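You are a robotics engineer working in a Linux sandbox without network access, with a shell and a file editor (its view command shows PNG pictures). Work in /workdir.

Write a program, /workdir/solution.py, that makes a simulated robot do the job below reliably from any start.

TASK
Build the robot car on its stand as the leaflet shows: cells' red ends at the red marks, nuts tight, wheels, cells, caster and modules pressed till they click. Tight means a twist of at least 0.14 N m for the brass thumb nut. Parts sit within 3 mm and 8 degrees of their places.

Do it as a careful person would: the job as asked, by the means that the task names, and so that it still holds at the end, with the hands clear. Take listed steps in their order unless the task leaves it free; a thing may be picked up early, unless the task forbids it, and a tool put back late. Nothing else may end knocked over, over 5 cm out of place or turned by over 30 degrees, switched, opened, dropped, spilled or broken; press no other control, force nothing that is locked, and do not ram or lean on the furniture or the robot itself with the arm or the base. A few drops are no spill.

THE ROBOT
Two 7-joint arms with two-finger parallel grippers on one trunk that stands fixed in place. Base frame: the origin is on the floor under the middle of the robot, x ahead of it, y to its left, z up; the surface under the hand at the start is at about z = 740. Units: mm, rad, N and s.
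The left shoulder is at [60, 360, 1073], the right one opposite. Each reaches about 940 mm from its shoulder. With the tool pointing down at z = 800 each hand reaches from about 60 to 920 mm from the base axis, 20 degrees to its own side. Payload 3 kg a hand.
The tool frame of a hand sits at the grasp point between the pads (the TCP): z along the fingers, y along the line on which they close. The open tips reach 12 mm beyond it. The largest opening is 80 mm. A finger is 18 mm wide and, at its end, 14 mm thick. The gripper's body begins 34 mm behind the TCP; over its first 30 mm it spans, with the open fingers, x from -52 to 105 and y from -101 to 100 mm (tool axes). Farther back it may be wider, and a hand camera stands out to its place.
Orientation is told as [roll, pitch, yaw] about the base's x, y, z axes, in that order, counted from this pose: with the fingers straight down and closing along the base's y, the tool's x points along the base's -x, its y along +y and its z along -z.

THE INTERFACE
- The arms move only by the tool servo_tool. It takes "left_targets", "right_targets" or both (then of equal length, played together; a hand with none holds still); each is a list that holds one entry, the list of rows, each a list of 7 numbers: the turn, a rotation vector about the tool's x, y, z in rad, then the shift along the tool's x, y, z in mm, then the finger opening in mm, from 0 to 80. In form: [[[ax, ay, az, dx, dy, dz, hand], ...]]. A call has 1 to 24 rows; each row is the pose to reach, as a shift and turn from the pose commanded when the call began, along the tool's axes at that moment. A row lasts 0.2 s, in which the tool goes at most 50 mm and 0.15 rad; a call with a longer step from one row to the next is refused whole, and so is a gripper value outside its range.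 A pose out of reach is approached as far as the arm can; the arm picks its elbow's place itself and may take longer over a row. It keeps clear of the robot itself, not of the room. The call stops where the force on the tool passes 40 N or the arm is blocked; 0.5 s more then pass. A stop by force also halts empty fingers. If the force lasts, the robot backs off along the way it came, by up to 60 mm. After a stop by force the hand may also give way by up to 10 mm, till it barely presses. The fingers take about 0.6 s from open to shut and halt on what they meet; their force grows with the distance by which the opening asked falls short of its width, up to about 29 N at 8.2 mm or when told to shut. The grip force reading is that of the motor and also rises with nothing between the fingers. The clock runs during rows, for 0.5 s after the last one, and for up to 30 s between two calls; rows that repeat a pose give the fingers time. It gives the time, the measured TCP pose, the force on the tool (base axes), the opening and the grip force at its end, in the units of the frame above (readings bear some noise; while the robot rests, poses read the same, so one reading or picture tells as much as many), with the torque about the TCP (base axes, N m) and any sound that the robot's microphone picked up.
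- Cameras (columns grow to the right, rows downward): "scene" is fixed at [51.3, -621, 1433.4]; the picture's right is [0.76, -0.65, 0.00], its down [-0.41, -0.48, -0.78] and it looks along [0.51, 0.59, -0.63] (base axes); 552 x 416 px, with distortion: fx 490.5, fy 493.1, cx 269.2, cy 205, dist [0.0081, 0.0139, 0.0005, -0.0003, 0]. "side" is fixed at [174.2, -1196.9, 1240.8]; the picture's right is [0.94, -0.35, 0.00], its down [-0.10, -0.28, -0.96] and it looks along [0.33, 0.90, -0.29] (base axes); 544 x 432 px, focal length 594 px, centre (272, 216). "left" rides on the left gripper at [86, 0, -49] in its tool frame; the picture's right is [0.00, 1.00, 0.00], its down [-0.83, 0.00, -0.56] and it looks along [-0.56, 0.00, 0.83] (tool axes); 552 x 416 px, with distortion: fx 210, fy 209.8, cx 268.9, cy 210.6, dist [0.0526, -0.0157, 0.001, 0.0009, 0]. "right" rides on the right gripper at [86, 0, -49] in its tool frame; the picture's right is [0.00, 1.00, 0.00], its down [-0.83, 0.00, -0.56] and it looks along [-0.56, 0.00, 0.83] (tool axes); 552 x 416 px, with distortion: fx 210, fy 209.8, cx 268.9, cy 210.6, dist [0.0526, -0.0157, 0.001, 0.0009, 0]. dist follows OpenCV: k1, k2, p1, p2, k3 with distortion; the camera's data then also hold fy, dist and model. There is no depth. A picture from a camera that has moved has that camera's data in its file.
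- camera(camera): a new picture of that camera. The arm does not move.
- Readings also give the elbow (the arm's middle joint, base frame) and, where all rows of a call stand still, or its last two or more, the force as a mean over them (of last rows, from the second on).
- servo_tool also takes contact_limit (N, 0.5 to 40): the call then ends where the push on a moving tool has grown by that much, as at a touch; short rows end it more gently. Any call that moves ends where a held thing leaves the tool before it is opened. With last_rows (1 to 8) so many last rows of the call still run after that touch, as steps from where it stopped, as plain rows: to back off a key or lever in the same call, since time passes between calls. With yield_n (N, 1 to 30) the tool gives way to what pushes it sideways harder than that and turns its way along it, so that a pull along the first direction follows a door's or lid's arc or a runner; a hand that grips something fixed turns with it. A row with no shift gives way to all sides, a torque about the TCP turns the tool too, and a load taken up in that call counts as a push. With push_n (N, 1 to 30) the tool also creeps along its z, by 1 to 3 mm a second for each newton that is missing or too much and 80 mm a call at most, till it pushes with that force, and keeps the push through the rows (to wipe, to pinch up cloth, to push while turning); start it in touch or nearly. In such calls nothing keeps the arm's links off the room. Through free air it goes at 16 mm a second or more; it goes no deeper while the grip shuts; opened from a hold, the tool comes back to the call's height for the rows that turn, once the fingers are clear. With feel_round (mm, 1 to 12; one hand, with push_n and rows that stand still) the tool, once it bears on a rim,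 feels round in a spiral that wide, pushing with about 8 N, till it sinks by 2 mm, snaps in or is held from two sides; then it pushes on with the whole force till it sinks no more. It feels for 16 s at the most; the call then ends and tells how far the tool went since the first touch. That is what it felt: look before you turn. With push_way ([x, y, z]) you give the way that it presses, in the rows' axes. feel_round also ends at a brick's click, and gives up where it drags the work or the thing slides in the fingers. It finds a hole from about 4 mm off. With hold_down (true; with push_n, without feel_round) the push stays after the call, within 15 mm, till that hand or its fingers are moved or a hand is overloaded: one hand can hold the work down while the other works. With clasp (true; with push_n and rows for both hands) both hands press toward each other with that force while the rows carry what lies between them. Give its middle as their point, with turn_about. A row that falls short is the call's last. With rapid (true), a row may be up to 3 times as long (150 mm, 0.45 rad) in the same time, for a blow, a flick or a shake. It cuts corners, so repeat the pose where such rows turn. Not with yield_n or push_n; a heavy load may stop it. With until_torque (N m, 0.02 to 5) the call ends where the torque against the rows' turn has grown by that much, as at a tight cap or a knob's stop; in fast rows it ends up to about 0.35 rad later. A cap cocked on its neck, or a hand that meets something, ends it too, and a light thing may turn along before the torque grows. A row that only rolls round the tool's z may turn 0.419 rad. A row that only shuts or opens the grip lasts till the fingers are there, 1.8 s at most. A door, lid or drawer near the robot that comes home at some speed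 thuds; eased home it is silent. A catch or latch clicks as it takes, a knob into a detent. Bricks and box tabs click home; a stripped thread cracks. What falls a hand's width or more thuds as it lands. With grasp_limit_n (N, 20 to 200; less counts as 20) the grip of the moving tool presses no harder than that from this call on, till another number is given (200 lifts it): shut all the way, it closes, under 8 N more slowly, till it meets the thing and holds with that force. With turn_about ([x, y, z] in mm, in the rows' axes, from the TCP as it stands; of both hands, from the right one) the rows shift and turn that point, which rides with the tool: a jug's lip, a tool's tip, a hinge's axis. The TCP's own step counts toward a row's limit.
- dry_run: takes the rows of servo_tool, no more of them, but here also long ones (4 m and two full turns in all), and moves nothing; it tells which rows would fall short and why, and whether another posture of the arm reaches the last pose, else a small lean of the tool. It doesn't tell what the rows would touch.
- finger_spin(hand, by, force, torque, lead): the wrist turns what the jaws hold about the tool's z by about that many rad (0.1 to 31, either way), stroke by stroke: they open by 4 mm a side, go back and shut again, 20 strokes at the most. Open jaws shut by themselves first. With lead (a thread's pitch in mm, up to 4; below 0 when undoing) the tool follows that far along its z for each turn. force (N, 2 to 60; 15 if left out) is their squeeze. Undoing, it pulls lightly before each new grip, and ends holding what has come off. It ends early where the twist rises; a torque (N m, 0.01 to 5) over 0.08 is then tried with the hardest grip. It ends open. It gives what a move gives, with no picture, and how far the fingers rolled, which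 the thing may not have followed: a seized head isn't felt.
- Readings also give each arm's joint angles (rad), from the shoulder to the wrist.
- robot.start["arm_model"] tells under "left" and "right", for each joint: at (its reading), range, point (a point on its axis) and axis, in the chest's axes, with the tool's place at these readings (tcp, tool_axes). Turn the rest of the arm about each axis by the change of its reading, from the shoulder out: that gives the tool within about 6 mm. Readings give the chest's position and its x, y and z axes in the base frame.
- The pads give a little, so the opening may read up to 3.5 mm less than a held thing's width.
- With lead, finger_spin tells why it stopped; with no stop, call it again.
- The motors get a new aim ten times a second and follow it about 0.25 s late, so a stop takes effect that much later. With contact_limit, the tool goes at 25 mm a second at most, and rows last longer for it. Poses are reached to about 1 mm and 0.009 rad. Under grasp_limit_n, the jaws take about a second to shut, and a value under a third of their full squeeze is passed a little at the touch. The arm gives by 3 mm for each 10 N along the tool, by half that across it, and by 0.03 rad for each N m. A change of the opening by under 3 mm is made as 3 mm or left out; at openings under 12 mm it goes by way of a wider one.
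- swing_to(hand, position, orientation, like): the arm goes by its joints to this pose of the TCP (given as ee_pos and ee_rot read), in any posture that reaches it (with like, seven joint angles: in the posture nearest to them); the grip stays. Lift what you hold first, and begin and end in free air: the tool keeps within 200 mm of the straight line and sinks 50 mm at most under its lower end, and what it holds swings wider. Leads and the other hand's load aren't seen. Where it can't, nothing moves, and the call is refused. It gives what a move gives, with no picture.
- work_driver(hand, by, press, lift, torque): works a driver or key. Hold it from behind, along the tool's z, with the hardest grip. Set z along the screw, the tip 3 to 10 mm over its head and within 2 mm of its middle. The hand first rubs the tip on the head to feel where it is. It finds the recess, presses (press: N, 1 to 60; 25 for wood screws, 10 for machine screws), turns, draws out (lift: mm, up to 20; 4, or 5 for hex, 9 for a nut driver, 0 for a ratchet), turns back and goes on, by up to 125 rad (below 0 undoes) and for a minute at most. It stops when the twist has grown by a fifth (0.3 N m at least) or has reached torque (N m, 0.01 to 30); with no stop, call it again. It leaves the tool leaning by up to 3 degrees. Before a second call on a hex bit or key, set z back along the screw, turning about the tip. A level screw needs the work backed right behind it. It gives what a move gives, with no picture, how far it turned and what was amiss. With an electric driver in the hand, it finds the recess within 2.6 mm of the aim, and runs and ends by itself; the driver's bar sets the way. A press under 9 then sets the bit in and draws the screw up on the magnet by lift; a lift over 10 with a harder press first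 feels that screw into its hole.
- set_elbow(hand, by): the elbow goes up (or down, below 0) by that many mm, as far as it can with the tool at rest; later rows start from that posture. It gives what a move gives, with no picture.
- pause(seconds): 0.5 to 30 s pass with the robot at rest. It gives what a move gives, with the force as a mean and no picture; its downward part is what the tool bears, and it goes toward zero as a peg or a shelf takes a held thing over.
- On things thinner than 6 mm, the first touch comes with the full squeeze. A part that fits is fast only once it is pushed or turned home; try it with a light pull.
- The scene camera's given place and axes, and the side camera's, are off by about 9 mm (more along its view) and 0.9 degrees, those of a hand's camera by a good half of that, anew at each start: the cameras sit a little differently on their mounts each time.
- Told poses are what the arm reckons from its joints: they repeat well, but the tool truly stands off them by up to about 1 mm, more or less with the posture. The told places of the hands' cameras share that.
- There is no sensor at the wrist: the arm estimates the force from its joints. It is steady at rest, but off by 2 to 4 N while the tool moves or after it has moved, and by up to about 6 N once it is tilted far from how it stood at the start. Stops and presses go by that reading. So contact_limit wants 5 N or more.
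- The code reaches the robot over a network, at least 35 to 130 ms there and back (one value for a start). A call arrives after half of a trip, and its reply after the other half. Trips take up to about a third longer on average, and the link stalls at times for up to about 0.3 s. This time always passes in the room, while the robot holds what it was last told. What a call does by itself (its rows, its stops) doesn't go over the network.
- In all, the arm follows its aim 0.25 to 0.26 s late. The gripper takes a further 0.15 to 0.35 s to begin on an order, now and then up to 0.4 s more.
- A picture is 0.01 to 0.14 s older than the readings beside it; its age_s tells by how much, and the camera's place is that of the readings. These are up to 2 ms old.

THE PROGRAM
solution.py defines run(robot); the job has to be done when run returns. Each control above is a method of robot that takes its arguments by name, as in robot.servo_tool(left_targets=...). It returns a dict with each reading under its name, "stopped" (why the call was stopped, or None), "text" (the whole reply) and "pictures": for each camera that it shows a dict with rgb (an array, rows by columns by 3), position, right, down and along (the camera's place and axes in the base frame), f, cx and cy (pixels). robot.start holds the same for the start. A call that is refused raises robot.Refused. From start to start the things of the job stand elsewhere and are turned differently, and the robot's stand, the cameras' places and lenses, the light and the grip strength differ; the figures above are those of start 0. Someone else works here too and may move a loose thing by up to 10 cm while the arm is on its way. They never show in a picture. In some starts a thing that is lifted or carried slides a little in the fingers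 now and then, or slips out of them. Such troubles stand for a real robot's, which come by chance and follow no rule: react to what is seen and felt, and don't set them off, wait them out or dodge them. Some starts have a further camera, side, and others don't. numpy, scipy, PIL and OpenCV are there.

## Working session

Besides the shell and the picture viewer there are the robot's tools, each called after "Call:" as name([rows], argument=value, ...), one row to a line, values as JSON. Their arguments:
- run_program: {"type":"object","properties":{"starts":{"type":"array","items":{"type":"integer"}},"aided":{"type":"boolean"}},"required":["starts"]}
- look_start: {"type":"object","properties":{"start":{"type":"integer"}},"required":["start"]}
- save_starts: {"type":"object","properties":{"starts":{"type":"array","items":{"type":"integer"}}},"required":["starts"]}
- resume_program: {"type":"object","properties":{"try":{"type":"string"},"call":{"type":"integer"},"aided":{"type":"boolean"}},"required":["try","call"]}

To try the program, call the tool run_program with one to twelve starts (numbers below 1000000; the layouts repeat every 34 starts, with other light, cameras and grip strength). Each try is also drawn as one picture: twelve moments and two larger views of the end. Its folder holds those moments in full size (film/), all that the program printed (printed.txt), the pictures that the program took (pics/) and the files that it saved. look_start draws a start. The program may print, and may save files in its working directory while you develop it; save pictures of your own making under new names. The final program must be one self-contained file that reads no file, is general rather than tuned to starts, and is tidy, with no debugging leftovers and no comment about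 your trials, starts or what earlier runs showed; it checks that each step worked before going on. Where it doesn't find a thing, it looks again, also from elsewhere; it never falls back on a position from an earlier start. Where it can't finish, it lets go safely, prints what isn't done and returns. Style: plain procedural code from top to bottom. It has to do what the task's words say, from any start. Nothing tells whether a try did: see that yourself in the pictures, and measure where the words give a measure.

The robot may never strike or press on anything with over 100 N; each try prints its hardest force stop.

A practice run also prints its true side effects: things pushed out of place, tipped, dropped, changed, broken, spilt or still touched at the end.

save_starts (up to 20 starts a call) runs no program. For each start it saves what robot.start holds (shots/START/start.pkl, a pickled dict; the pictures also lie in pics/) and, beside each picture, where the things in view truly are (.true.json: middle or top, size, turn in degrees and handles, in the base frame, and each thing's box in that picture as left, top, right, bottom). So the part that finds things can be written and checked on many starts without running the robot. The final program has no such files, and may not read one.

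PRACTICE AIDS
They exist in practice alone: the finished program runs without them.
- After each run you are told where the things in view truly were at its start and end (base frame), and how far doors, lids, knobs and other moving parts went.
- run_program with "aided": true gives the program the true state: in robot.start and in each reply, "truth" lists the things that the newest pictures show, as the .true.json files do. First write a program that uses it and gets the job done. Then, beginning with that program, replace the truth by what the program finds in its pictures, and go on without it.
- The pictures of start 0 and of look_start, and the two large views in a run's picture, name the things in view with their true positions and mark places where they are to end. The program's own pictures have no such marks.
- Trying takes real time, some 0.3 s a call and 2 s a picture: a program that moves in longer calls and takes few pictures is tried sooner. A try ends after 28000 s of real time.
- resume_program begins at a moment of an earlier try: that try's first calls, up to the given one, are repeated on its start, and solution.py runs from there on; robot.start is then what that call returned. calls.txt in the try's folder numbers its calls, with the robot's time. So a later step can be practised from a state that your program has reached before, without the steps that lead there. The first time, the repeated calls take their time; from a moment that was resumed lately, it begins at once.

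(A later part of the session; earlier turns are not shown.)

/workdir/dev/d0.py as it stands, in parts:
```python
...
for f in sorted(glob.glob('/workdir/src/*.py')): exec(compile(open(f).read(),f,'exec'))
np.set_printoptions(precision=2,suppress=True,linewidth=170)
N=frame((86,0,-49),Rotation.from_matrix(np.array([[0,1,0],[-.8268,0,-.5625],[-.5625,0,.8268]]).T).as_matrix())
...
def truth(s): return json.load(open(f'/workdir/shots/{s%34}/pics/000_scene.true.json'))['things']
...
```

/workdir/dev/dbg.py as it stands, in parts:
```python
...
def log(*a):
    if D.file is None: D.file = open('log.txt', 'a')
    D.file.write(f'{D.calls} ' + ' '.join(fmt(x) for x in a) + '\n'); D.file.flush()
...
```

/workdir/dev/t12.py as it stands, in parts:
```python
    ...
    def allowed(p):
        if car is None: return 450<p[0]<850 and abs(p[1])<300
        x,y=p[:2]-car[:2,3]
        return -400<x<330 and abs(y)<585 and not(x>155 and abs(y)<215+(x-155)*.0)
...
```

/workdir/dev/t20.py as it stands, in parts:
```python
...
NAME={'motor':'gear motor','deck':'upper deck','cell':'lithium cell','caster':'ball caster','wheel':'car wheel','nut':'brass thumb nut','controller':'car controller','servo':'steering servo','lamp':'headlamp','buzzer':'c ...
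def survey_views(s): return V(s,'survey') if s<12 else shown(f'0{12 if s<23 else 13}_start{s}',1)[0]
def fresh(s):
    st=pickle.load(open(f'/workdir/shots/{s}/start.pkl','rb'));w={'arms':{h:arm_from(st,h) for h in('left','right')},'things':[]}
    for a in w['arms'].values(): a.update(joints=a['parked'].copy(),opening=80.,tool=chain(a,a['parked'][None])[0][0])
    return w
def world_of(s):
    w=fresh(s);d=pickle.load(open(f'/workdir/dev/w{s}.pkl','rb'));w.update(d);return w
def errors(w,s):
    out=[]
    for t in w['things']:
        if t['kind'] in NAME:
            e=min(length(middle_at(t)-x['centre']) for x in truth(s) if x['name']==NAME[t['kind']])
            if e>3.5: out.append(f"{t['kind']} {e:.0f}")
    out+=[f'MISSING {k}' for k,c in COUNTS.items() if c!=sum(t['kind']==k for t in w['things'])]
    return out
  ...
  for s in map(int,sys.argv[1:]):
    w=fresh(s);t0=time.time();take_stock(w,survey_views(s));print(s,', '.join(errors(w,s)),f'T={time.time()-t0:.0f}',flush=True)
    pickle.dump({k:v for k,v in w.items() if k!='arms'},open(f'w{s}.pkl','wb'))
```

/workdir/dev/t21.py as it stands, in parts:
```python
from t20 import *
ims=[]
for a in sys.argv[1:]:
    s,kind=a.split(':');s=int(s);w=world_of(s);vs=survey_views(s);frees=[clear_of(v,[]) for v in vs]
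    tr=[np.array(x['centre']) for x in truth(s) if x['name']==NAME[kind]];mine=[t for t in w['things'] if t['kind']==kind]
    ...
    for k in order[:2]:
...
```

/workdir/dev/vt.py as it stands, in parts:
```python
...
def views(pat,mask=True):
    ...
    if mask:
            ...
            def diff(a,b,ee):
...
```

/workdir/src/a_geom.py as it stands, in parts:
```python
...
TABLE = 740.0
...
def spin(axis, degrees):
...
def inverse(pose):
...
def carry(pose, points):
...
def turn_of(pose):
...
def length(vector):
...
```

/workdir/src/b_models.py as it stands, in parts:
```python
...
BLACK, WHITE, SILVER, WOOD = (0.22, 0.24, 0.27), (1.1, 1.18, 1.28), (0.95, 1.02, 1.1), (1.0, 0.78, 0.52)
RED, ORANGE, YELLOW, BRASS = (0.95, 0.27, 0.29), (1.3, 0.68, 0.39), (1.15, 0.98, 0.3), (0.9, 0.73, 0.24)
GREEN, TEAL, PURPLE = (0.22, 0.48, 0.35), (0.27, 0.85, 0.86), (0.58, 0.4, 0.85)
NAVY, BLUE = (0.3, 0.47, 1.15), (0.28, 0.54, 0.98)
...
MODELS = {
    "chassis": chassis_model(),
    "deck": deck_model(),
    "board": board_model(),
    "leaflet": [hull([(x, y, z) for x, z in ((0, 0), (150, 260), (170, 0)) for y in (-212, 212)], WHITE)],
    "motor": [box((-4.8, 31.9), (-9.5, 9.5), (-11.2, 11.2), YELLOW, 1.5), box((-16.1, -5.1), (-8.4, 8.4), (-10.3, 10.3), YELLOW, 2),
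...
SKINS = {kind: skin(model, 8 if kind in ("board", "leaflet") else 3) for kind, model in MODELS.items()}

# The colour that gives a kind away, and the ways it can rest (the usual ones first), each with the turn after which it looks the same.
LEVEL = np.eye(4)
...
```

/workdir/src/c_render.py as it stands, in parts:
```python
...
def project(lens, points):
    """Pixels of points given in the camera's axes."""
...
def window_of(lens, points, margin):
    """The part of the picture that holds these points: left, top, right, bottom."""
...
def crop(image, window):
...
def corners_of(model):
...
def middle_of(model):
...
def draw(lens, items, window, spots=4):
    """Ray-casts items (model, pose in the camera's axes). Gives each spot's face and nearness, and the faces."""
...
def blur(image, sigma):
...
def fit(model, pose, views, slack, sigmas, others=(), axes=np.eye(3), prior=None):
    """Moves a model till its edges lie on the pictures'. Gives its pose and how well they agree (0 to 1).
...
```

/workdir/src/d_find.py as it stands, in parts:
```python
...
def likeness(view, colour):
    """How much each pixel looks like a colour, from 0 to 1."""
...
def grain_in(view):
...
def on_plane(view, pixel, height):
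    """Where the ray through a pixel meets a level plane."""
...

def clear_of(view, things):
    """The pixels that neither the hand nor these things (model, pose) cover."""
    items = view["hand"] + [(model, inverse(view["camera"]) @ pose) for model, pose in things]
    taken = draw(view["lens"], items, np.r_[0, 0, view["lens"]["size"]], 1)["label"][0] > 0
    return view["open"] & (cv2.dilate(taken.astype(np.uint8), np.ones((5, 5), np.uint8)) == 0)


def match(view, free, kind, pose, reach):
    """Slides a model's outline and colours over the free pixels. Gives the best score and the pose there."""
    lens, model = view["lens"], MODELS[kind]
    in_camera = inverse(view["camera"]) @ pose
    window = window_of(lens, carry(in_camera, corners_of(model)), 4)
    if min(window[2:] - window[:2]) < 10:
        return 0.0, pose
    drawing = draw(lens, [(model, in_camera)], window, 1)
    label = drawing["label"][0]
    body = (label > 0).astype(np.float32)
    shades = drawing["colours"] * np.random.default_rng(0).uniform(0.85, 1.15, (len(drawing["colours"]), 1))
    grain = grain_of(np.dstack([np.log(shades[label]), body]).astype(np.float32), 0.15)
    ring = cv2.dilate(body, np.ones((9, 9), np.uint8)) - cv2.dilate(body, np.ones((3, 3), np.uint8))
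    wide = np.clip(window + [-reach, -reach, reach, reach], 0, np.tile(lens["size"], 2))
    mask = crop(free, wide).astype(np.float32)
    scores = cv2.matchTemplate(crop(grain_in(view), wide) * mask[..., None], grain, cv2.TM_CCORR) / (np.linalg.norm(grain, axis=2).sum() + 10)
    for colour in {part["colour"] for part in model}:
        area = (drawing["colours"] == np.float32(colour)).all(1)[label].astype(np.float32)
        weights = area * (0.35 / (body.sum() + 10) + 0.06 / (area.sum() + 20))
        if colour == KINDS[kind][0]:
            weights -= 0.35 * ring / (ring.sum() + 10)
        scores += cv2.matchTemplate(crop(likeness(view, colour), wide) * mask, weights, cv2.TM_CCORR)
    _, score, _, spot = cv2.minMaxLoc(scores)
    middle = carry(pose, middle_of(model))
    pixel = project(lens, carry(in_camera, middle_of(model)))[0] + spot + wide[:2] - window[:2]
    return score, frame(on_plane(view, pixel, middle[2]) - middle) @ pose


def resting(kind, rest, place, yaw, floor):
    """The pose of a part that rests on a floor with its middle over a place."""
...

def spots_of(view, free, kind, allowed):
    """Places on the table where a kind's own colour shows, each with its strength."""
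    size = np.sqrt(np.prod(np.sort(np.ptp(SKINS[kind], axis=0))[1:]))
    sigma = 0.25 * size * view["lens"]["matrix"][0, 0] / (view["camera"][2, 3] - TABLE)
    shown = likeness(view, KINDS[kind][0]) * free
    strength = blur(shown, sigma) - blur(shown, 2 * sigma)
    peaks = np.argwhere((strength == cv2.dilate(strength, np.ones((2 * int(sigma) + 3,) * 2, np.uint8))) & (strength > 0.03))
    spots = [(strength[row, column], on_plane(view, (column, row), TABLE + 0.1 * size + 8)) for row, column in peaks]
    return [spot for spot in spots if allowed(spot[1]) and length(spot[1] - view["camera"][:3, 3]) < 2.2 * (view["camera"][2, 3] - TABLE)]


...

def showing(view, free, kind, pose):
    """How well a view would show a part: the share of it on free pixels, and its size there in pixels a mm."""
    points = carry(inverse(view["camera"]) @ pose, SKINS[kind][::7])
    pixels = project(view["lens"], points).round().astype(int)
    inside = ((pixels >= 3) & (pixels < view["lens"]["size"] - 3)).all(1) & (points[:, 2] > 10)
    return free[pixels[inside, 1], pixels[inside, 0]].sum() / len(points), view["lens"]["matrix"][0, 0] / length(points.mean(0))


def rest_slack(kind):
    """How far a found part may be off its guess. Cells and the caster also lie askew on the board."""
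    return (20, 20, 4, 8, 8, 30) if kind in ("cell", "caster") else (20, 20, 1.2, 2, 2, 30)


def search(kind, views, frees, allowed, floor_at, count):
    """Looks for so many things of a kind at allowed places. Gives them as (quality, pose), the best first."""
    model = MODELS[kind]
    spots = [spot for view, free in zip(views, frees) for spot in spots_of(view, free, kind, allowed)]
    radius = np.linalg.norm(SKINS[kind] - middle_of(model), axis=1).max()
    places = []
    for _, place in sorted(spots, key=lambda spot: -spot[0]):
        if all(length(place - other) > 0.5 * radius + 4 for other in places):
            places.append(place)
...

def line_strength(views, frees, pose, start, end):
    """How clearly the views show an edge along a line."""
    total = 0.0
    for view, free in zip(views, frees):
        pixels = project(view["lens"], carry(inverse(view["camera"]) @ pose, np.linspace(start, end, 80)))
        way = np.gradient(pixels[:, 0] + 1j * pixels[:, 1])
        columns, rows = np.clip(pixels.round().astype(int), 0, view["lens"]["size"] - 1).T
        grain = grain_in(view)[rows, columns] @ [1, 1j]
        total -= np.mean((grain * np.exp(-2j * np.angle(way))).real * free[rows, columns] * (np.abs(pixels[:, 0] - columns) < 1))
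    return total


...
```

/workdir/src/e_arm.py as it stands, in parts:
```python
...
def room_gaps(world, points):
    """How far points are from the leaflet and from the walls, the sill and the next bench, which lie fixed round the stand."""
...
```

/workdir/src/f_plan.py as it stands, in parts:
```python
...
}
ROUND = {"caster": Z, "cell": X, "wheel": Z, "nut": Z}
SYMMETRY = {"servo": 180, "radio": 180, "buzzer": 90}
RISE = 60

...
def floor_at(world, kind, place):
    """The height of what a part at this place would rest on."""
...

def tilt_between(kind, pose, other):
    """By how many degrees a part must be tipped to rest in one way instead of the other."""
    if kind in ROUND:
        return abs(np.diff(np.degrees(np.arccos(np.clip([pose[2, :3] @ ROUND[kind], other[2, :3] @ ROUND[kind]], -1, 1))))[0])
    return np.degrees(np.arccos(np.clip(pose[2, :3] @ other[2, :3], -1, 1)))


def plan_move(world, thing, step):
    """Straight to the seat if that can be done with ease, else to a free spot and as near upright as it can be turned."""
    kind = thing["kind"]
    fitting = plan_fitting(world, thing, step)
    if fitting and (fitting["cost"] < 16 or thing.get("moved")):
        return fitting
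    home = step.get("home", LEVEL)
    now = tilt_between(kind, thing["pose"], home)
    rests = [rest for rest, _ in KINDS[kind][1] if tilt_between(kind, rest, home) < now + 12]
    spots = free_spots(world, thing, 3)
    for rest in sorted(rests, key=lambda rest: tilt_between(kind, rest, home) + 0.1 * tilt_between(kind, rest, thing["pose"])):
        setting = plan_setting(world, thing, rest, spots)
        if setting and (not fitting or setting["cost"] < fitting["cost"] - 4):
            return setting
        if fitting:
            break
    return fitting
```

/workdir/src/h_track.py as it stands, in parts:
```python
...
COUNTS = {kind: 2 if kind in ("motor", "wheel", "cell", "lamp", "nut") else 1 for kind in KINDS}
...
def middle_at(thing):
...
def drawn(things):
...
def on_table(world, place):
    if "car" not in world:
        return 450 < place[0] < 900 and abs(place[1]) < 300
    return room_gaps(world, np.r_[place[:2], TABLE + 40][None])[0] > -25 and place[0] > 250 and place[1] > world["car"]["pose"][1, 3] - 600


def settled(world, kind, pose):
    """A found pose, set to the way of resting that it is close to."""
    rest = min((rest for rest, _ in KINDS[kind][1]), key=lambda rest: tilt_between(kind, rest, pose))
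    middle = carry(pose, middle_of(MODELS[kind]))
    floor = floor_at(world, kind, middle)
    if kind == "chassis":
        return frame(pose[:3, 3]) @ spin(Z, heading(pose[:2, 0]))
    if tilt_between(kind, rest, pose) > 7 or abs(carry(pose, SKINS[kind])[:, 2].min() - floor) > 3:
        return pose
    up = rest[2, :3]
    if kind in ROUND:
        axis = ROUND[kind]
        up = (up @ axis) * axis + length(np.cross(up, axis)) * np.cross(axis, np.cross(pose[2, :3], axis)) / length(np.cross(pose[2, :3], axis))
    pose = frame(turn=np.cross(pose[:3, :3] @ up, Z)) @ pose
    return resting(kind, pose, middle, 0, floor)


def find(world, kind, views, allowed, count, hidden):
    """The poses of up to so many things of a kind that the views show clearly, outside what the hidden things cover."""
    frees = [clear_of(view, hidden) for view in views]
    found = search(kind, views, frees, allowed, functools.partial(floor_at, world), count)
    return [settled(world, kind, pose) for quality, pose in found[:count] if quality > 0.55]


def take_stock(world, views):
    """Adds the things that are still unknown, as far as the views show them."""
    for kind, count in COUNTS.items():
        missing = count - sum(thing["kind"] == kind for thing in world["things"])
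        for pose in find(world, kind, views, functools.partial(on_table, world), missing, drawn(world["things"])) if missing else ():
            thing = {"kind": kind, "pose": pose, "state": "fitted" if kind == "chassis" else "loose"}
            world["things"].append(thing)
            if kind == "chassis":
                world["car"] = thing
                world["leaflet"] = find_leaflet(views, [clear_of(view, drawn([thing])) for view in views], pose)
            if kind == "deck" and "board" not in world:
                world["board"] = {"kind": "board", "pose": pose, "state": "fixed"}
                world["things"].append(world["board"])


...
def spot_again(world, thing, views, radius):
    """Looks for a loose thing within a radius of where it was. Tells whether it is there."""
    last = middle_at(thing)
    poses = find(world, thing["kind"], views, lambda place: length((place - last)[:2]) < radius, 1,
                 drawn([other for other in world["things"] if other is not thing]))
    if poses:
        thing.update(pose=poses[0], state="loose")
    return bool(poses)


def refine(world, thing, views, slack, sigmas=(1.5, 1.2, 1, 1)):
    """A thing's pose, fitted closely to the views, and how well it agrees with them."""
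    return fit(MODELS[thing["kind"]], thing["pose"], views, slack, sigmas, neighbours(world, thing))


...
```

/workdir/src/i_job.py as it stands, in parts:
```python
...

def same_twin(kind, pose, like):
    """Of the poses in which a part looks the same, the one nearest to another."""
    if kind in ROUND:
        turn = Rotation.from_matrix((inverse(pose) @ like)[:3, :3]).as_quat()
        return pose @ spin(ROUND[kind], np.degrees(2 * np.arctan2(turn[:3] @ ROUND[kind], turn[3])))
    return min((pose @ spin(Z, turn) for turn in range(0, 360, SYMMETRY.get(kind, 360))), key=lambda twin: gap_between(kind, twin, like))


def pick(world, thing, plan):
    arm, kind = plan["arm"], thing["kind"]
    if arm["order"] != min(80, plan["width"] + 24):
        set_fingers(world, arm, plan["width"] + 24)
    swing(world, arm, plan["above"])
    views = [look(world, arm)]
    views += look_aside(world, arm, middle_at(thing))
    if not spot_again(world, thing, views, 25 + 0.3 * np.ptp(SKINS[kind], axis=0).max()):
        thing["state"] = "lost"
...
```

View /workdir/v/a.png

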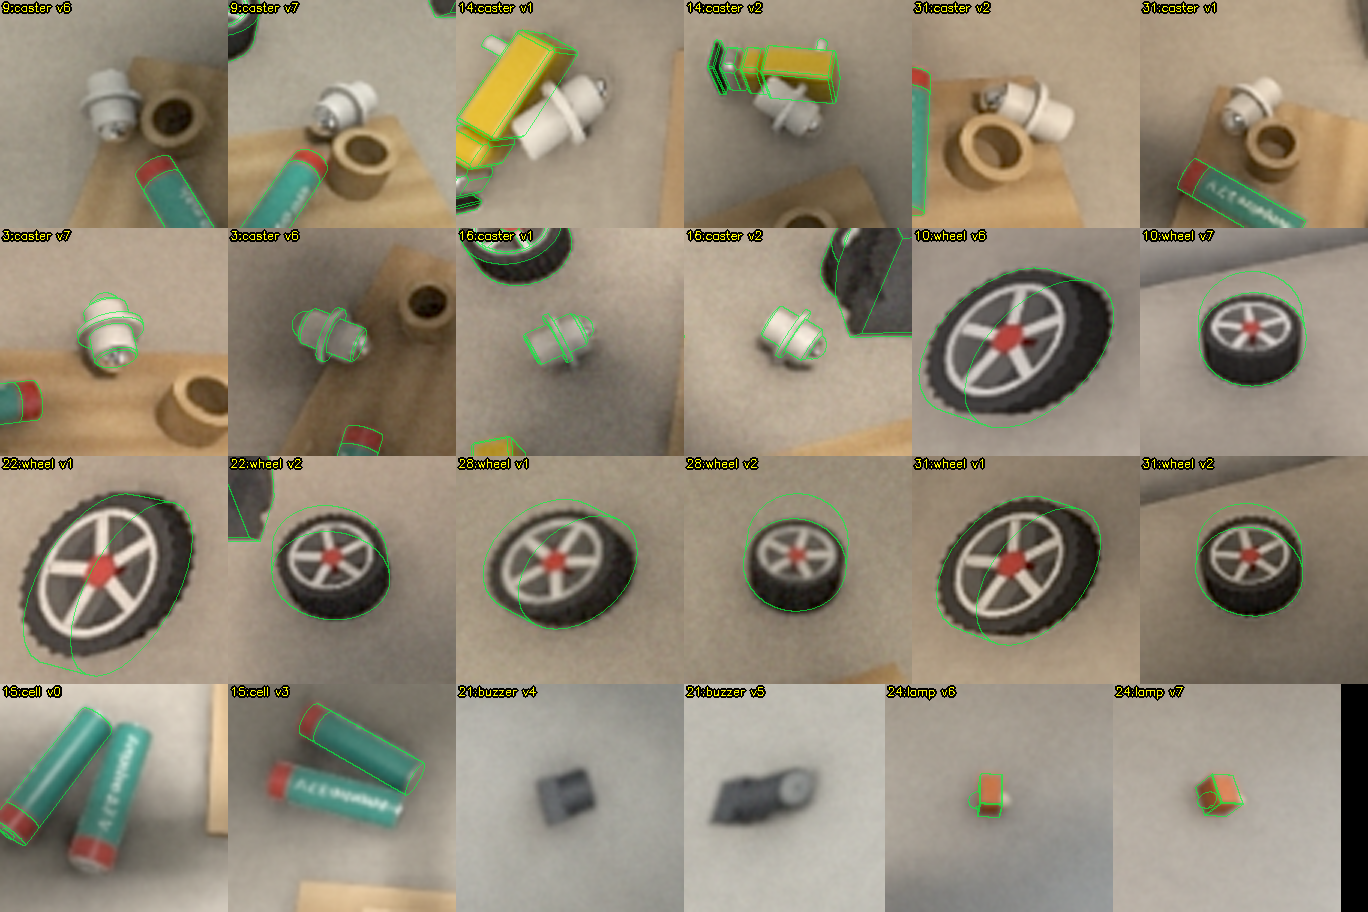

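```bash
cd /workdir && python - <<'EOF'
p='/workdir/src/b_models.py';s=open(p).read()
a=s.index('# The colour that gives a kind away')
s=s[:a]+'''# The colour that gives a kind away, and the ways it can rest: each with the turn after which it looks the same, and how odd it is.
LEVEL, OVER = np.eye(4), spin(X, 180)
KINDS = {
    "chassis": (BLUE, [(LEVEL, 360, 0)]),
    "deck": (WHITE, [(LEVEL, 360, 0)]),
    "motor": (YELLOW, [(LEVEL, 360, 0), (OVER, 360, 0), (spin(X, 90), 360, 0.1), (spin(Y, -15) @ spin(X, -90), 360, 0.15)]),
    "controller": (GREEN, [(LEVEL, 360, 0)]),
    "driver": (RED, [(LEVEL, 360, 0)]),
    "wheel": (BLACK, [(LEVEL, 72, 0), (OVER, 1, 0.25), (spin(X, 90), 360, 0.25)]),
    "cell": (TEAL, [(LEVEL, 360, 0)]),
    "sonar": (BLUE, [(spin(Y, -90), 360, 0), (spin(Y, 91.4), 360, 0.03), (LEVEL, 360, 0.05)]),
    "servo": (NAVY, [(spin(Y, 84.7), 360, 0), (LEVEL, 180, 0.05), (spin(X, 76), 360, 0.1), (OVER, 180, 0.1)]),
    "lamp": (ORANGE, [(spin(X, 90), 360, 0), (spin(X, -90), 360, 0), (spin(Y, 90), 360, 0.03), (spin(Y, -70), 360, 0.08), (LEVEL, 360, 0.05)]),
    "radio": (PURPLE, [(spin(X, 96.7), 360, 0), (LEVEL, 180, 0.05)]),
    "nut": (BRASS, [(LEVEL, 1, 0), (OVER, 1, 0.1), (spin(X, 90), 360, 0.1)]),
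    "buzzer": (BLACK, [(spin(X, 90), 360, 0), (LEVEL, 90, 0.05)]),
    "caster": (WHITE, [(spin(X, 90), 360, 0), (spin(X, 110), 360, 0), (spin(X, 66), 360, 0), (LEVEL, 1, 0), (OVER, 1, 0.1)]),
}
ROUND = {"caster": Z, "cell": X, "wheel": Z, "nut": Z}
SYMMETRY = {"servo": 180, "radio": 180, "buzzer": 90}


def same_twin(kind, pose, like):
    """Of the poses in which a part looks the same, the one nearest to another."""
    if kind in ROUND:
        turn = Rotation.from_matrix((inverse(pose) @ like)[:3, :3]).as_quat()
        return pose @ spin(ROUND[kind], np.degrees(2 * np.arctan2(turn[:3] @ ROUND[kind], turn[3])))
    return max((pose @ spin(Z, turn) for turn in range(0, 360, SYMMETRY.get(kind, 360))), key=lambda twin: (twin * like)[:3, :3].sum())


def gap_between(kind, pose, other):
    """The most that any point of a part moves from one pose to another."""
    points = SKINS[kind][::5]
    return np.linalg.norm(carry(same_twin(kind, pose, other), points) - carry(other, points), axis=1).max()


def angle_between(kind, pose, other):
    return np.degrees(length(turn_of(same_twin(kind, pose, other) @ inverse(other))))


def tilt_between(kind, pose, other):
    """By how many degrees a part must be tipped to rest in one way instead of the other."""
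    if kind in ROUND:
        return abs(np.diff(np.degrees(np.arccos(np.clip([pose[2, :3] @ ROUND[kind], other[2, :3] @ ROUND[kind]], -1, 1))))[0])
    turns = range(0, 360, SYMMETRY.get(kind, 360))
    return np.degrees(np.arccos(min(1, max(max(-1, (pose @ spin(Z, turn))[2, :3] @ other[2, :3]) for turn in turns))))
'''
open(p,'w').write(s)

p='/workdir/src/f_plan.py';s=open(p).read()
s=s.replace('ROUND = {"caster": Z, "cell": X, "wheel": Z, "nut": Z}\nSYMMETRY = {"servo": 180, "radio": 180, "buzzer": 90}\n','')
a=s.index('def tilt_between');b=s.index('def plan_move');s=s[:a]+s[b:]
s=s.replace('for rest, _ in KINDS','for rest, _, _ in KINDS')
open(p,'w').write(s)
p='/workdir/src/i_job.py';s=open(p).read()
a=s.index('def same_twin');b=s.index('def pick');s=s[:a]+s[b:]
open(p,'w').write(s)

p='/workdir/src/d_find.py';s=open(p).read()
a=s.index('def spots_of');b=s.index('def showing')
s=s[:a]+'''def spots_of(view, shown, kind, allowed):
    """Places on the table where something shows in a patch of a kind's size, each with its strength."""
    size = np.sqrt(np.prod(np.sort(np.ptp(SKINS[kind], axis=0))[1:]))
    sigma = 0.25 * size * view["lens"]["matrix"][0, 0] / (view["camera"][2, 3] - TABLE)
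    small = cv2.resize(shown.astype(np.float32), None, fx=0.5, fy=0.5, interpolation=cv2.INTER_AREA)
    strength = blur(small, sigma / 2) - blur(small, sigma)
    peaks = np.argwhere((strength == cv2.dilate(strength, np.ones((2 * int(sigma / 2) + 3,) * 2, np.uint8))) & (strength > 0.03))
    spots = [(strength[row, column], on_plane(view, (2 * column + 0.5, 2 * row + 0.5), TABLE + 0.1 * size + 8)) for row, column in peaks]
    return [spot for spot in spots if allowed(spot[1]) and length(spot[1] - view["camera"][:3, 3]) < 2.4 * (view["camera"][2, 3] - TABLE)]


def radius_of(kind):
    return np.linalg.norm(SKINS[kind] - middle_of(MODELS[kind]), axis=1).max()


def places_of(views, frees, kind, allowed):
    """Where a part may lie: first where its own colour shows, then where there are any sharp edges."""
    places = []
    for feature in (lambda view: likeness(view, KINDS[kind][0]), lambda view: np.linalg.norm(grain_in(view), axis=2)):
        spots = [spot for view, free in zip(views, frees) for spot in spots_of(view, feature(view) * free, kind, allowed)]
        most = len(places) + 6
        for _, place in sorted(spots, key=lambda spot: -spot[0]):
            if len(places) < most and all(length(place - other) > 0.5 * radius_of(kind) + 4 for other in places):
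                places.append(place)
                yield place


def guesses_at(view, free, kind, place, floor, expected):
    """The ways in which a part may lie near a place, the likeliest first: (score, oddness, pose)."""
    radius = radius_of(kind)
    reach = int((0.35 * radius + 7) * view["lens"]["matrix"][0, 0] / length(view["camera"][:3, 3] - place)) + 4
    guesses = []
    for rest, period, oddness in KINDS[kind][1]:
        oddness *= expected is None or tilt_between(kind, rest, expected) > 20
        for yaw in np.linspace(0, period, int(np.ceil(period / min(20, 400 / radius))), endpoint=False):
            score, pose = match(view, free, kind, resting(kind, rest, place, yaw, floor), reach)
            guesses.append((score - oddness, oddness, pose))
    return sorted(guesses, key=lambda guess: -guess[0])


'''+s[b:]
a=s.index('def search');b=s.index('def line_strength')
s=s[:a]+'''def search(kind, views, frees, allowed, floor_at, expected=None):
    """Looks for a thing of a kind at allowed places. Gives how well the best find agrees with the views, and its pose."""
    best = (0.0, None)
    for place in places_of(views, frees, kind, allowed):
        rough = resting(kind, KINDS[kind][1][0][0], place, 0, floor_at(kind, place))
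        shown = [showing(view, free, kind, rough) for view, free in zip(views, frees)]
        order = sorted(range(len(views)), key=lambda k: -shown[k][0] ** 2 * shown[k][1])
        chosen = [k for k in order[:3] if k == order[0] or shown[k][0] > 0.6 and shown[k][1] > 0.6 * shown[order[0]][1]]
        guesses = guesses_at(views[chosen[0]], frees[chosen[0]], kind, place, floor_at(kind, place), expected)
        tried = []
        for score, oddness, pose in guesses:
            if score > max(0.35, 0.8 * guesses[0][0], 0.6 * best[0]) and len(tried) < 4 and all(angle_between(kind, pose, other) > 35 for other in tried):
                tried.append(pose)
                pose, agreement = fit(MODELS[kind], pose, [views[k] for k in chosen], rest_slack(kind), (2.5, 2, 1.5, 1.2, 1))
                score = np.mean([match(views[k], frees[k], kind, pose, 1)[0] for k in chosen])
                best = max(best, (0.5 * (agreement + score) - oddness, pose), key=lambda find: find[0])
        if best[0] > 0.72:
            break
    return best


'''+s[b:]
open(p,'w').write(s)

p='/workdir/src/h_track.py';s=open(p).read()
s=s.replace('for rest, _ in KINDS','for rest, _, _ in KINDS')
a=s.index('def find(');b=s.index('            thing = {"kind": kind')
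s=s[:a]+'''def find(world, kind, views, allowed, known, expected=None):
    """The pose of a thing of a kind, if the views clearly show one outside what the known things cover."""
    frees = [clear_of(view, drawn(known)) for view in views]
    quality, pose = search(kind, views, frees, allowed, functools.partial(floor_at, world), expected)
    log("find", kind, quality)
    return settled(world, kind, pose) if quality > 0.55 else None


def take_stock(world, views):
    """Adds the things that are still unknown, as far as the views show them."""
    for kind, count in COUNTS.items():
        for _ in range(count - sum(thing["kind"] == kind for thing in world["things"])):
            pose = find(world, kind, views, functools.partial(on_table, world), world["things"])
            if pose is None:
                break
'''+s[b:]
a=s.index('    poses = find(world, thing');b=s.index('def refine')
s=s[:a]+'''    pose = find(world, thing["kind"], views, lambda place: length((place - last)[:2]) < radius,
                [other for other in world["things"] if other is not thing], thing["pose"])
    if pose is not None:
        thing.update(pose=pose, state="loose")
    return pose is not None


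'''+s[b:]
open(p,'w').write(s)
p='/workdir/src/d_find.py';s=open(p).read()
a=s.index('def clear_of');b=s.index('def match')
s=s[:a]+'''def clear_of(view, things):
    """The pixels that neither the hand nor these things (model, pose) cover."""
    free = view["open"].copy()
    for model, pose in view["hand"] + [(model, inverse(view["camera"]) @ pose) for model, pose in things]:
        key = (id(model), pose.tobytes())
        if key not in view:
            window = window_of(view["lens"], carry(pose, corners_of(model)), 10)
            taken = draw(view["lens"], [(model, pose)], window, 1)["label"][0] > 0
            view[key] = window, taken.size and cv2.dilate(taken.astype(np.uint8), np.ones((5, 5), np.uint8)) == 0
        crop(free, view[key][0])[:] &= view[key][1] != 0
    return free


'''+s[b:]
open(p,'w').write(s)
p='/workdir/dev/d0.py';s=open(p).read()
s=s.replace("np.set_printoptions","LOG=[]\ndef log(*a): LOG.append(a)\nnp.set_printoptions",1)
open(p,'w').write(s)
p='/workdir/dev/t20.py';s=open(p).read()
s=s.replace("w=fresh(s);t0","LOG.clear();w=fresh(s);t0").replace("f'T={time","'| low:',' '.join(f'{a[1]} {a[2]:.2f}' for a in LOG if a[2]<.7),f'T={time").replace("if e>3.5","if e>4.5")
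open(p,'w').write(s)
EOF
cd dev; export OMP_NUM_THREADS=1 OPENBLAS_NUM_THREADS=1; (python t20.py $(seq 0 2 33) > /tmp/a.txt &  python t20.py $(seq 1 2 33) > /tmp/b.txt; wait); sort -n /tmp/a.txt /tmp/b.txt
```

```text
0  | low: caster 0.67 T=12
1 MISSING caster | low: caster 0.53 T=13
2  | low: caster 0.64 T=14
3 caster 7 | low: caster 0.64 T=14
4  | low:  T=15
5  | low:  T=13
6  | low:  T=11
7  | low: caster 0.66 T=13
8  | low: cell 0.69 caster 0.67 T=13
9 caster 6 | low: caster 0.55 T=13
10  | low:  T=11
11  | low:  T=14
12 lamp 5 | low: caster 0.60 T=13
13  | low:  T=10
14 motor 14, cell 6, MISSING caster | low: cell 0.69 caster 0.46 T=13
15  | low:  T=10
16 caster 8 | low: caster 0.56 T=13
17 MISSING buzzer | low: buzzer 0.35 caster 0.66 T=14
18 lamp 6, caster 5, MISSING wheel | low: wheel 0.25 caster 0.69 T=14
19 MISSING caster | low: caster 0.47 T=13
20 lamp 6, caster 5 | low: caster 0.58 T=12
21 caster 6, MISSING buzzer | low: buzzer 0.45 T=11
22  | low:  T=12
23  | low:  T=10
24 lamp 6 | low: caster 0.61 T=12
25  | low: caster 0.62 T=12
26  | low: caster 0.69 T=13
27  | low:  T=11
28  | low:  T=12
29  | low:  T=10
30 wheel 9 | low: caster 0.67 T=12
31 MISSING wheel, MISSING caster | low: wheel 0.37 caster 0.51 T=15
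32  | low:  T=11
33  | low:  T=12
```

```bash
cd /workdir/dev && cat > t22.py <<'EOF'
from t20 import *
for a in sys.argv[1:]:
    s,kind=a.split(':');s=int(s);w=world_of(s);vs=survey_views(s)
    tr=[np.array(x['centre']) for x in truth(s) if x['name']==NAME[kind]];mine=[t for t in w['things'] if t['kind']==kind]
    c=max(tr,key=lambda c:min([length(c-middle_at(t)) for t in mine] or [0]))
    ks=list(KINDS);known=[t for t in w['things'] if t['kind']!='board' and ks.index(t['kind'])<=ks.index(kind) and length(middle_at(t)-c)>16]
    frees=[clear_of(v,drawn(known)) for v in vs]
    print(a,c,[middle_at(t).round() for t in mine],'places',[tuple(int(x) for x in p[:2]) for p in places_of(vs,frees,kind,functools.partial(on_table,w))])
    rough=resting(kind,KINDS[kind][1][0][0],c,0,floor_at(w,kind,c));sh=[showing(v,f,kind,rough) for v,f in zip(vs,frees)]
    order=sorted(range(len(vs)),key=lambda k:-sh[k][0]**2*sh[k][1])[:3]
    for k in order:
        g=guesses_at(vs[k],frees[k],kind,c,floor_at(w,kind,c),None)[0];T,ag=fit(MODELS[kind],g[2],[vs[k]],rest_slack(kind),(2.5,2,1.5,1.2,1))
        print('   view',k,np.round(sh[k],2),f'guess {g[0]:.2f} agree {ag:.2f} match {match(vs[k],frees[k],kind,T,1)[0]:.2f}',carry(T,middle_of(MODELS[kind])).round())
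EOF
python t22.py 17:buzzer 21:buzzer 18:wheel 31:wheel 30:wheel 14:motor 19:caster 1:caster 2>&1 | cut -c1-260
```

```text
17:buzzer [ 427. -196.  747.] [] places [(650, -13), (677, -12), (576, -14), (567, -63), (605, -12), (567, -78), (653, -133), (698, -667), (593, -131), (563, -119), (568, -131), (590, -3)]
   view 4 [1.   0.77] guess 0.94 agree 0.88 match 0.99 [ 427. -196.  747.]
   view 5 [1.  0.6] guess 1.00 agree 0.84 match 1.08 [ 427. -196.  747.]
   view 8 [1.   0.58] guess 0.91 agree 0.83 match 1.00 [ 427. -196.  747.]
21:buzzer [ 386. -150.  747.] [] places [(569, 31), (1035, -317), (725, 82), (651, 83), (606, 83), (577, 82), (650, -38), (588, 92), (693, 91), (590, -26), (750, 85), (625, -199)]
   view 4 [1.   0.79] guess 1.01 agree 0.91 match 1.00 [ 386. -149.  747.]
   view 5 [1.   0.56] guess 1.06 agree 0.78 match 1.07 [ 385. -152.  747.]
   view 0 [0.   0.42] guess 0.00 agree 0.00 match 0.00 [ 386. -150.  747.]
18:wheel [745. 458. 750.] [array([ 817., -206.,  750.])] places [(751, 31), (1082, 149), (607, 43), (1072, -571), (604, -19), (292, 124), (746, 416), (677, -217), (685, -359), (471, -376), (731, -248), (638, 44)]
   view 1 [1.   0.56] guess 1.06 agree 0.86 match 1.10 [745. 457. 749.]
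   view 2 [1.   0.51] guess 0.95 agree 0.81 match 0.96 [746. 456. 750.]
   view 3 [0.65 0.46] guess 0.57 agree 0.77 match 0.57 [744. 455. 750.]
31:wheel [669. 454. 750.] [array([ 679., -160.,  750.])] places [(1042, 114), (987, -254), (1021, -473), (669, -489), (667, 422), (1018, -618), (423, 179), (593, -3), (641, 442), (734, -338), (661, -2), (435, -381)]
   view 1 [1.   0.59] guess 1.19 agree 0.92 match 1.20 [670. 455. 749.]
   view 2 [1.   0.53] guess 1.12 agree 0.90 match 1.10 [670. 456. 750.]
   view 0 [0.71 0.48] guess 0.77 agree 0.88 match 0.75 [670. 454. 750.]
30:wheel [942. 324. 750.] [array([ 792., -175.,  750.]), array([947., 331., 746.])] places [(928, 299), (338, 342), (339, 156), (922, 322), (761, -139), (344, 271), (1121, -549), (627, 220), (671, -432), (689, -424), (872, -454), (933, 537)]
   view 1 [1.   0.48] guess 1.05 agree 0.85 match 1.04 [945. 328. 750.]
   view 2 [1.   0.46] guess 1.12 agree 0.89 match 1.12 [943. 329. 749.]
   view 0 [1.   0.33] guess 0.98 agree 0.81 match 0.97 [949. 327. 750.]
14:motor [ 546. -145.  751.] [array([ 549., -131.,  751.]), array([624., 426., 751.])] places [(554, -137), (790, -59), (873, -214), (564, -116), (615, 302), (453, 323), (492, 426), (559, -423), (850, -379), (643, -301), (659, 87), (598, 91)]
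   view 4 [1.   0.66] guess 0.98 agree 0.73 match 1.08 [ 547. -146.  751.]
   view 8 [1.   0.63] guess 0.98 agree 0.81 match 1.06 [ 547. -145.  751.]
   view 7 [0.88 0.68] guess 1.02 agree 0.87 match 1.16 [ 547. -145.  750.]
19:caster [860. 429. 752.] [] places [(864, 432), (1062, 58), (282, 581), (1022, 234), (1061, 192), (937, -179), (648, 88), (707, 86), (626, 92), (773, 86), (645, -27), (708, -28)]
   view 1 [1.  0.5] guess 0.59 agree 0.51 match 0.60 [864. 429. 752.]
   view 3 [1.   0.41] guess 0.68 agree 0.61 match 0.69 [862. 431. 750.]
   view 0 [1.   0.36] guess 0.50 agree 0.41 match 0.41 [878. 435. 754.]
1:caster [762. 373. 760.] [] places [(765, 373), (777, 389), (574, -67), (738, -115), (412, 699), (1059, 125), (649, 138), (649, 20), (708, 20), (710, 137), (626, 21), (768, 135)]
   view 6 [1.   0.63] guess 0.72 agree 0.66 match 0.74 [764. 375. 759.]
   view 7 [1.   0.61] guess 0.63 agree 0.62 match 0.56 [755. 362. 764.]
   view 5 [1.   0.44] guess 0.46 agree 0.46 match 0.21 [744. 362. 759.]
```

```bash
cd /workdir && python - <<'EOF'
p='/workdir/src/d_find.py';s=open(p).read()
a=s.index('def spots_of');b=s.index('def guesses_at')
s=s[:a]+'''def radius_of(kind):
    return np.linalg.norm(SKINS[kind] - middle_of(MODELS[kind]), axis=1).max()


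def spots_of(views, frees, feature, kind, allowed):
    """Places on the table where the views agree on a patch of some feature, of a kind's size. The clearest come first."""
    size = np.sqrt(np.prod(np.sort(np.ptp(SKINS[kind], axis=0))[1:]))
    maps, places = [], []
    for view, free in zip(views, frees):
        height = view["camera"][2, 3] - TABLE
        sigma = 0.125 * size * view["lens"]["matrix"][0, 0] / height
        small = cv2.resize((feature(view) * free).astype(np.float32), None, fx=0.5, fy=0.5, interpolation=cv2.INTER_AREA)
        maps.append(blur(small, sigma) - blur(small, 2 * sigma))
        peaks = np.argwhere((maps[-1] == cv2.dilate(maps[-1], np.ones((2 * int(sigma) + 3,) * 2, np.uint8))) & (maps[-1] > 0.03))
        spots = [on_plane(view, 2.0 * peak[::-1] + 0.5, TABLE + 0.1 * size + 8) for peak in peaks]
        places += [spot for spot in spots if length(spot - view["camera"][:3, 3]) < 2.4 * height and allowed(spot)]
    support, weights = np.zeros(len(places)), np.full(len(places), 1e-9)
    for view, free, strength in zip(views, frees, maps if places else ()):
        points = carry(inverse(view["camera"]), places)
        pixels = project(view["lens"], points).astype(int)
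        columns, rows = np.clip(pixels, 0, view["lens"]["size"] - 2).T
        weight = (pixels == np.c_[columns, rows]).all(1) * free[rows, columns] / (points ** 2).sum(1) ** 1.5
        support, weights = support + weight * strength[rows // 2, columns // 2], weights + weight
    return [places[k] for k in np.argsort(-support / weights)]


def places_of(views, frees, kind, allowed):
    """Where a part may lie: first where its own colour shows, then where there are any sharp edges."""
    places, apart = [], 0.5 * radius_of(kind) + 4
    for feature in (lambda view: likeness(view, KINDS[kind][0]), lambda view: np.linalg.norm(grain_in(view), axis=2)):
        most = len(places) + 7
        for place in spots_of(views, frees, feature, kind, allowed):
            if len(places) < most and all(length(place - other) > apart for other in places):
                places.append(place)
                yield place


'''+s[b:]
a=s.index('def search');b=s.index('def line_strength')
s=s[:a]+'''def judge(kind, pose, views, frees):
    """Fits a guess to the first view and tries it on the others. Gives how well it agrees with them, and its pose."""
    pose, agreement = fit(MODELS[kind], pose, views[:1], rest_slack(kind), (2.5, 2, 1.5, 1.2, 1))
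    fits = [(pose, agreement)] + [fit(MODELS[kind], pose, [view], (3, 3, 3, 2, 2, 2), (2, 1.5, 1)) for view in views[1:]]
    return np.mean([agreement + match(view, free, kind, seen, 1)[0] for (seen, agreement), view, free in zip(fits, views, frees)]) / 2, pose


def search(kind, views, frees, allowed, floor_at, expected=None):
    """Looks for a thing of a kind at allowed places. Gives how well the best find agrees with the views, and its pose."""
    best = (0.0, None)
    for place in places_of(views, frees, kind, allowed):
        rough = resting(kind, KINDS[kind][1][0][0], place, 0, floor_at(kind, place))
        shown = [showing(view, free, kind, rough) for view, free in zip(views, frees)]
        order = sorted(range(len(views)), key=lambda k: -shown[k][0] ** 2 * shown[k][1])
        chosen = [k for k in order[:3] if k == order[0] or shown[k][0] > 0.6 and shown[k][1] > 0.6 * shown[order[0]][1]]
        guesses = guesses_at(views[chosen[0]], frees[chosen[0]], kind, place, floor_at(kind, place), expected)
        tried = []
        for score, oddness, pose in guesses:
            if score > max(0.35, 0.8 * guesses[0][0], 0.6 * best[0]) and len(tried) < 4 and all(angle_between(kind, pose, other) > 35 for other in tried):
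                tried.append(pose)
                quality, pose = judge(kind, pose, [views[k] for k in chosen], [frees[k] for k in chosen])
                best = max(best, (quality - oddness, pose), key=lambda find: find[0])
        if best[0] > 0.8:
            break
    return best


'''+s[b:]
open(p,'w').write(s)
p='/workdir/src/h_track.py';s=open(p).read()
s=s.replace('''    return room_gaps(world, np.r_[place[:2], TABLE + 40][None])[0] > -25 and place[0] > 250 and place[1] > world["car"]["pose"][1, 3] - 600''','''    x, y, _ = carry(inverse(world["car"]["pose"]), place)
    return room_gaps(world, np.r_[place[:2], TABLE + 10][None])[0] > -5 and place[0] > 250 and y > -600 and (abs(y) > 53 or abs(x + 24) > 88)''')
s=s.replace("quality > 0.55","quality > 0.5")
open(p,'w').write(s)
EOF
cd dev; export OMP_NUM_THREADS=1 OPENBLAS_NUM_THREADS=1; (python t20.py $(seq 0 2 33) > /tmp/a.txt &  python t20.py $(seq 1 2 33) > /tmp/b.txt; wait); sort -n /tmp/a.txt /tmp/b.txt | grep -v "^[0-9]*  | low:  T"
```

```text
0 cell 5, caster 19 | low: caster 0.53 T=17
1  | low: caster 0.60 T=14
2 caster 9 | low: caster 0.64 T=14
3 cell 5, cell 10, caster 11 | low: caster 0.63 T=14
4 caster 11 | low:  T=13
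7 cell 7, caster 12 | low: caster 0.62 T=15
8 caster 9 | low: cell 0.68 caster 0.70 T=15
9 caster 10 | low: caster 0.52 T=19
10 cell 8, caster 6 | low: caster 0.66 T=20
11 cell 7 | low: caster 0.63 T=16
12 lamp 5, caster 10 | low: caster 0.62 T=16
13 caster 10 | low:  T=20
14 motor 5, cell 8, MISSING caster | low: caster 0.50 T=17
15 cell 5, caster 9 | low:  T=17
16 caster 6 | low: caster 0.54 T=16
17 caster 6 | low:  T=14
18  | low: caster 0.61 T=17
19  | low: caster 0.61 T=18
20 caster 10 | low: caster 0.57 T=14
21 caster 6 | low: caster 0.68 T=13
22 motor 5, caster 8 | low:  T=15
23 caster 6 | low:  T=10
24 caster 9 | low: caster 0.63 T=14
25 caster 5 | low: caster 0.57 T=18
26 caster 9 | low: caster 0.66 T=18
27 cell 7 | low:  T=15
28 caster 6 | low:  T=15
29 caster 9 | low:  T=14
30 wheel 5, caster 7 | low: caster 0.64 T=14
31 MISSING caster | low: caster 0.44 T=19
32 cell 5, caster 8 | low:  T=11
33 caster 9 | low: caster 0.62 T=13
```

```bash
cd /workdir && python - <<'EOF'
p='/workdir/src/d_find.py';s=open(p).read()
a=s.index('def rest_slack');b=s.index('def judge');s=s[:a]+s[b:]
s=s.replace('''    pose, agreement = fit(MODELS[kind], pose, views[:1], rest_slack(kind), (2.5, 2, 1.5, 1.2, 1))
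''','''    lean = 8 if kind in ASKEW else 2
    pose, agreement = fit(MODELS[kind], pose, views[:1], (20, 20, 0.5, lean, lean, 30), (2.5, 2, 1.5, 1.2, 1))
''')
s=s.replace('''                best = max(best, (quality - oddness, pose), key=lambda find: find[0])
        if best[0] > 0.8:
            break
    return best
''','''                best = max(best, (quality - oddness, pose, chosen), key=lambda find: find[0])
        if best[0] > 0.8:
            break
    quality, pose, chosen = best
    if len(chosen) > 1:
        slack = (8, 8, 3, 6, 6, 10) if kind in ASKEW else (8, 8, 1, 2, 2, 10)
        pose = fit(MODELS[kind], pose, [views[k] for k in chosen], slack, (2.5, 2, 1.5, 1.2, 1))[0]
    return quality, pose
''').replace("best = (0.0, None)","best = (0.0, None, [])")
open(p,'w').write(s)
p='/workdir/src/b_models.py';s=open(p).read()
s=s.replace('SYMMETRY =','ASKEW = ("cell", "caster")\nSYMMETRY =')
open(p,'w').write(s)
EOF
cd dev; export OMP_NUM_THREADS=1 OPENBLAS_NUM_THREADS=1; (python t20.py $(seq 0 2 33) > /tmp/a.txt &  python t20.py $(seq 1 2 33) > /tmp/b.txt; wait); sort -n /tmp/a.txt /tmp/b.txt | grep -v "^[0-9]*  | low"; python t21.py 0:caster 2:caster 3:caster 4:caster 7:caster 9:caster 12:caster 13:caster 15:caster 20:caster 24:caster 33:caster
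```

```text
0 caster 10 | low: caster 0.51 T=21
3 caster 7 | low: caster 0.58 T=16
9 caster 6 | low: caster 0.52 T=20
10 caster 5 | low: caster 0.70 T=20
12 lamp 5, caster 6 | low: caster 0.55 T=17
14 cell 5, MISSING caster | low: caster 0.50 T=19
16 caster 6 | low: caster 0.54 T=18
18 caster 5 | low: caster 0.61 T=20
19 caster 14 | low: caster 0.63 T=20
20 caster 5 | low: caster 0.55 T=16
21 caster 9 | low: caster 0.67 T=16
26 caster 5 | low: caster 0.66 T=18
30 caster 8 | low: caster 0.61 T=16
31 MISSING caster | low: caster 0.45 T=22
```

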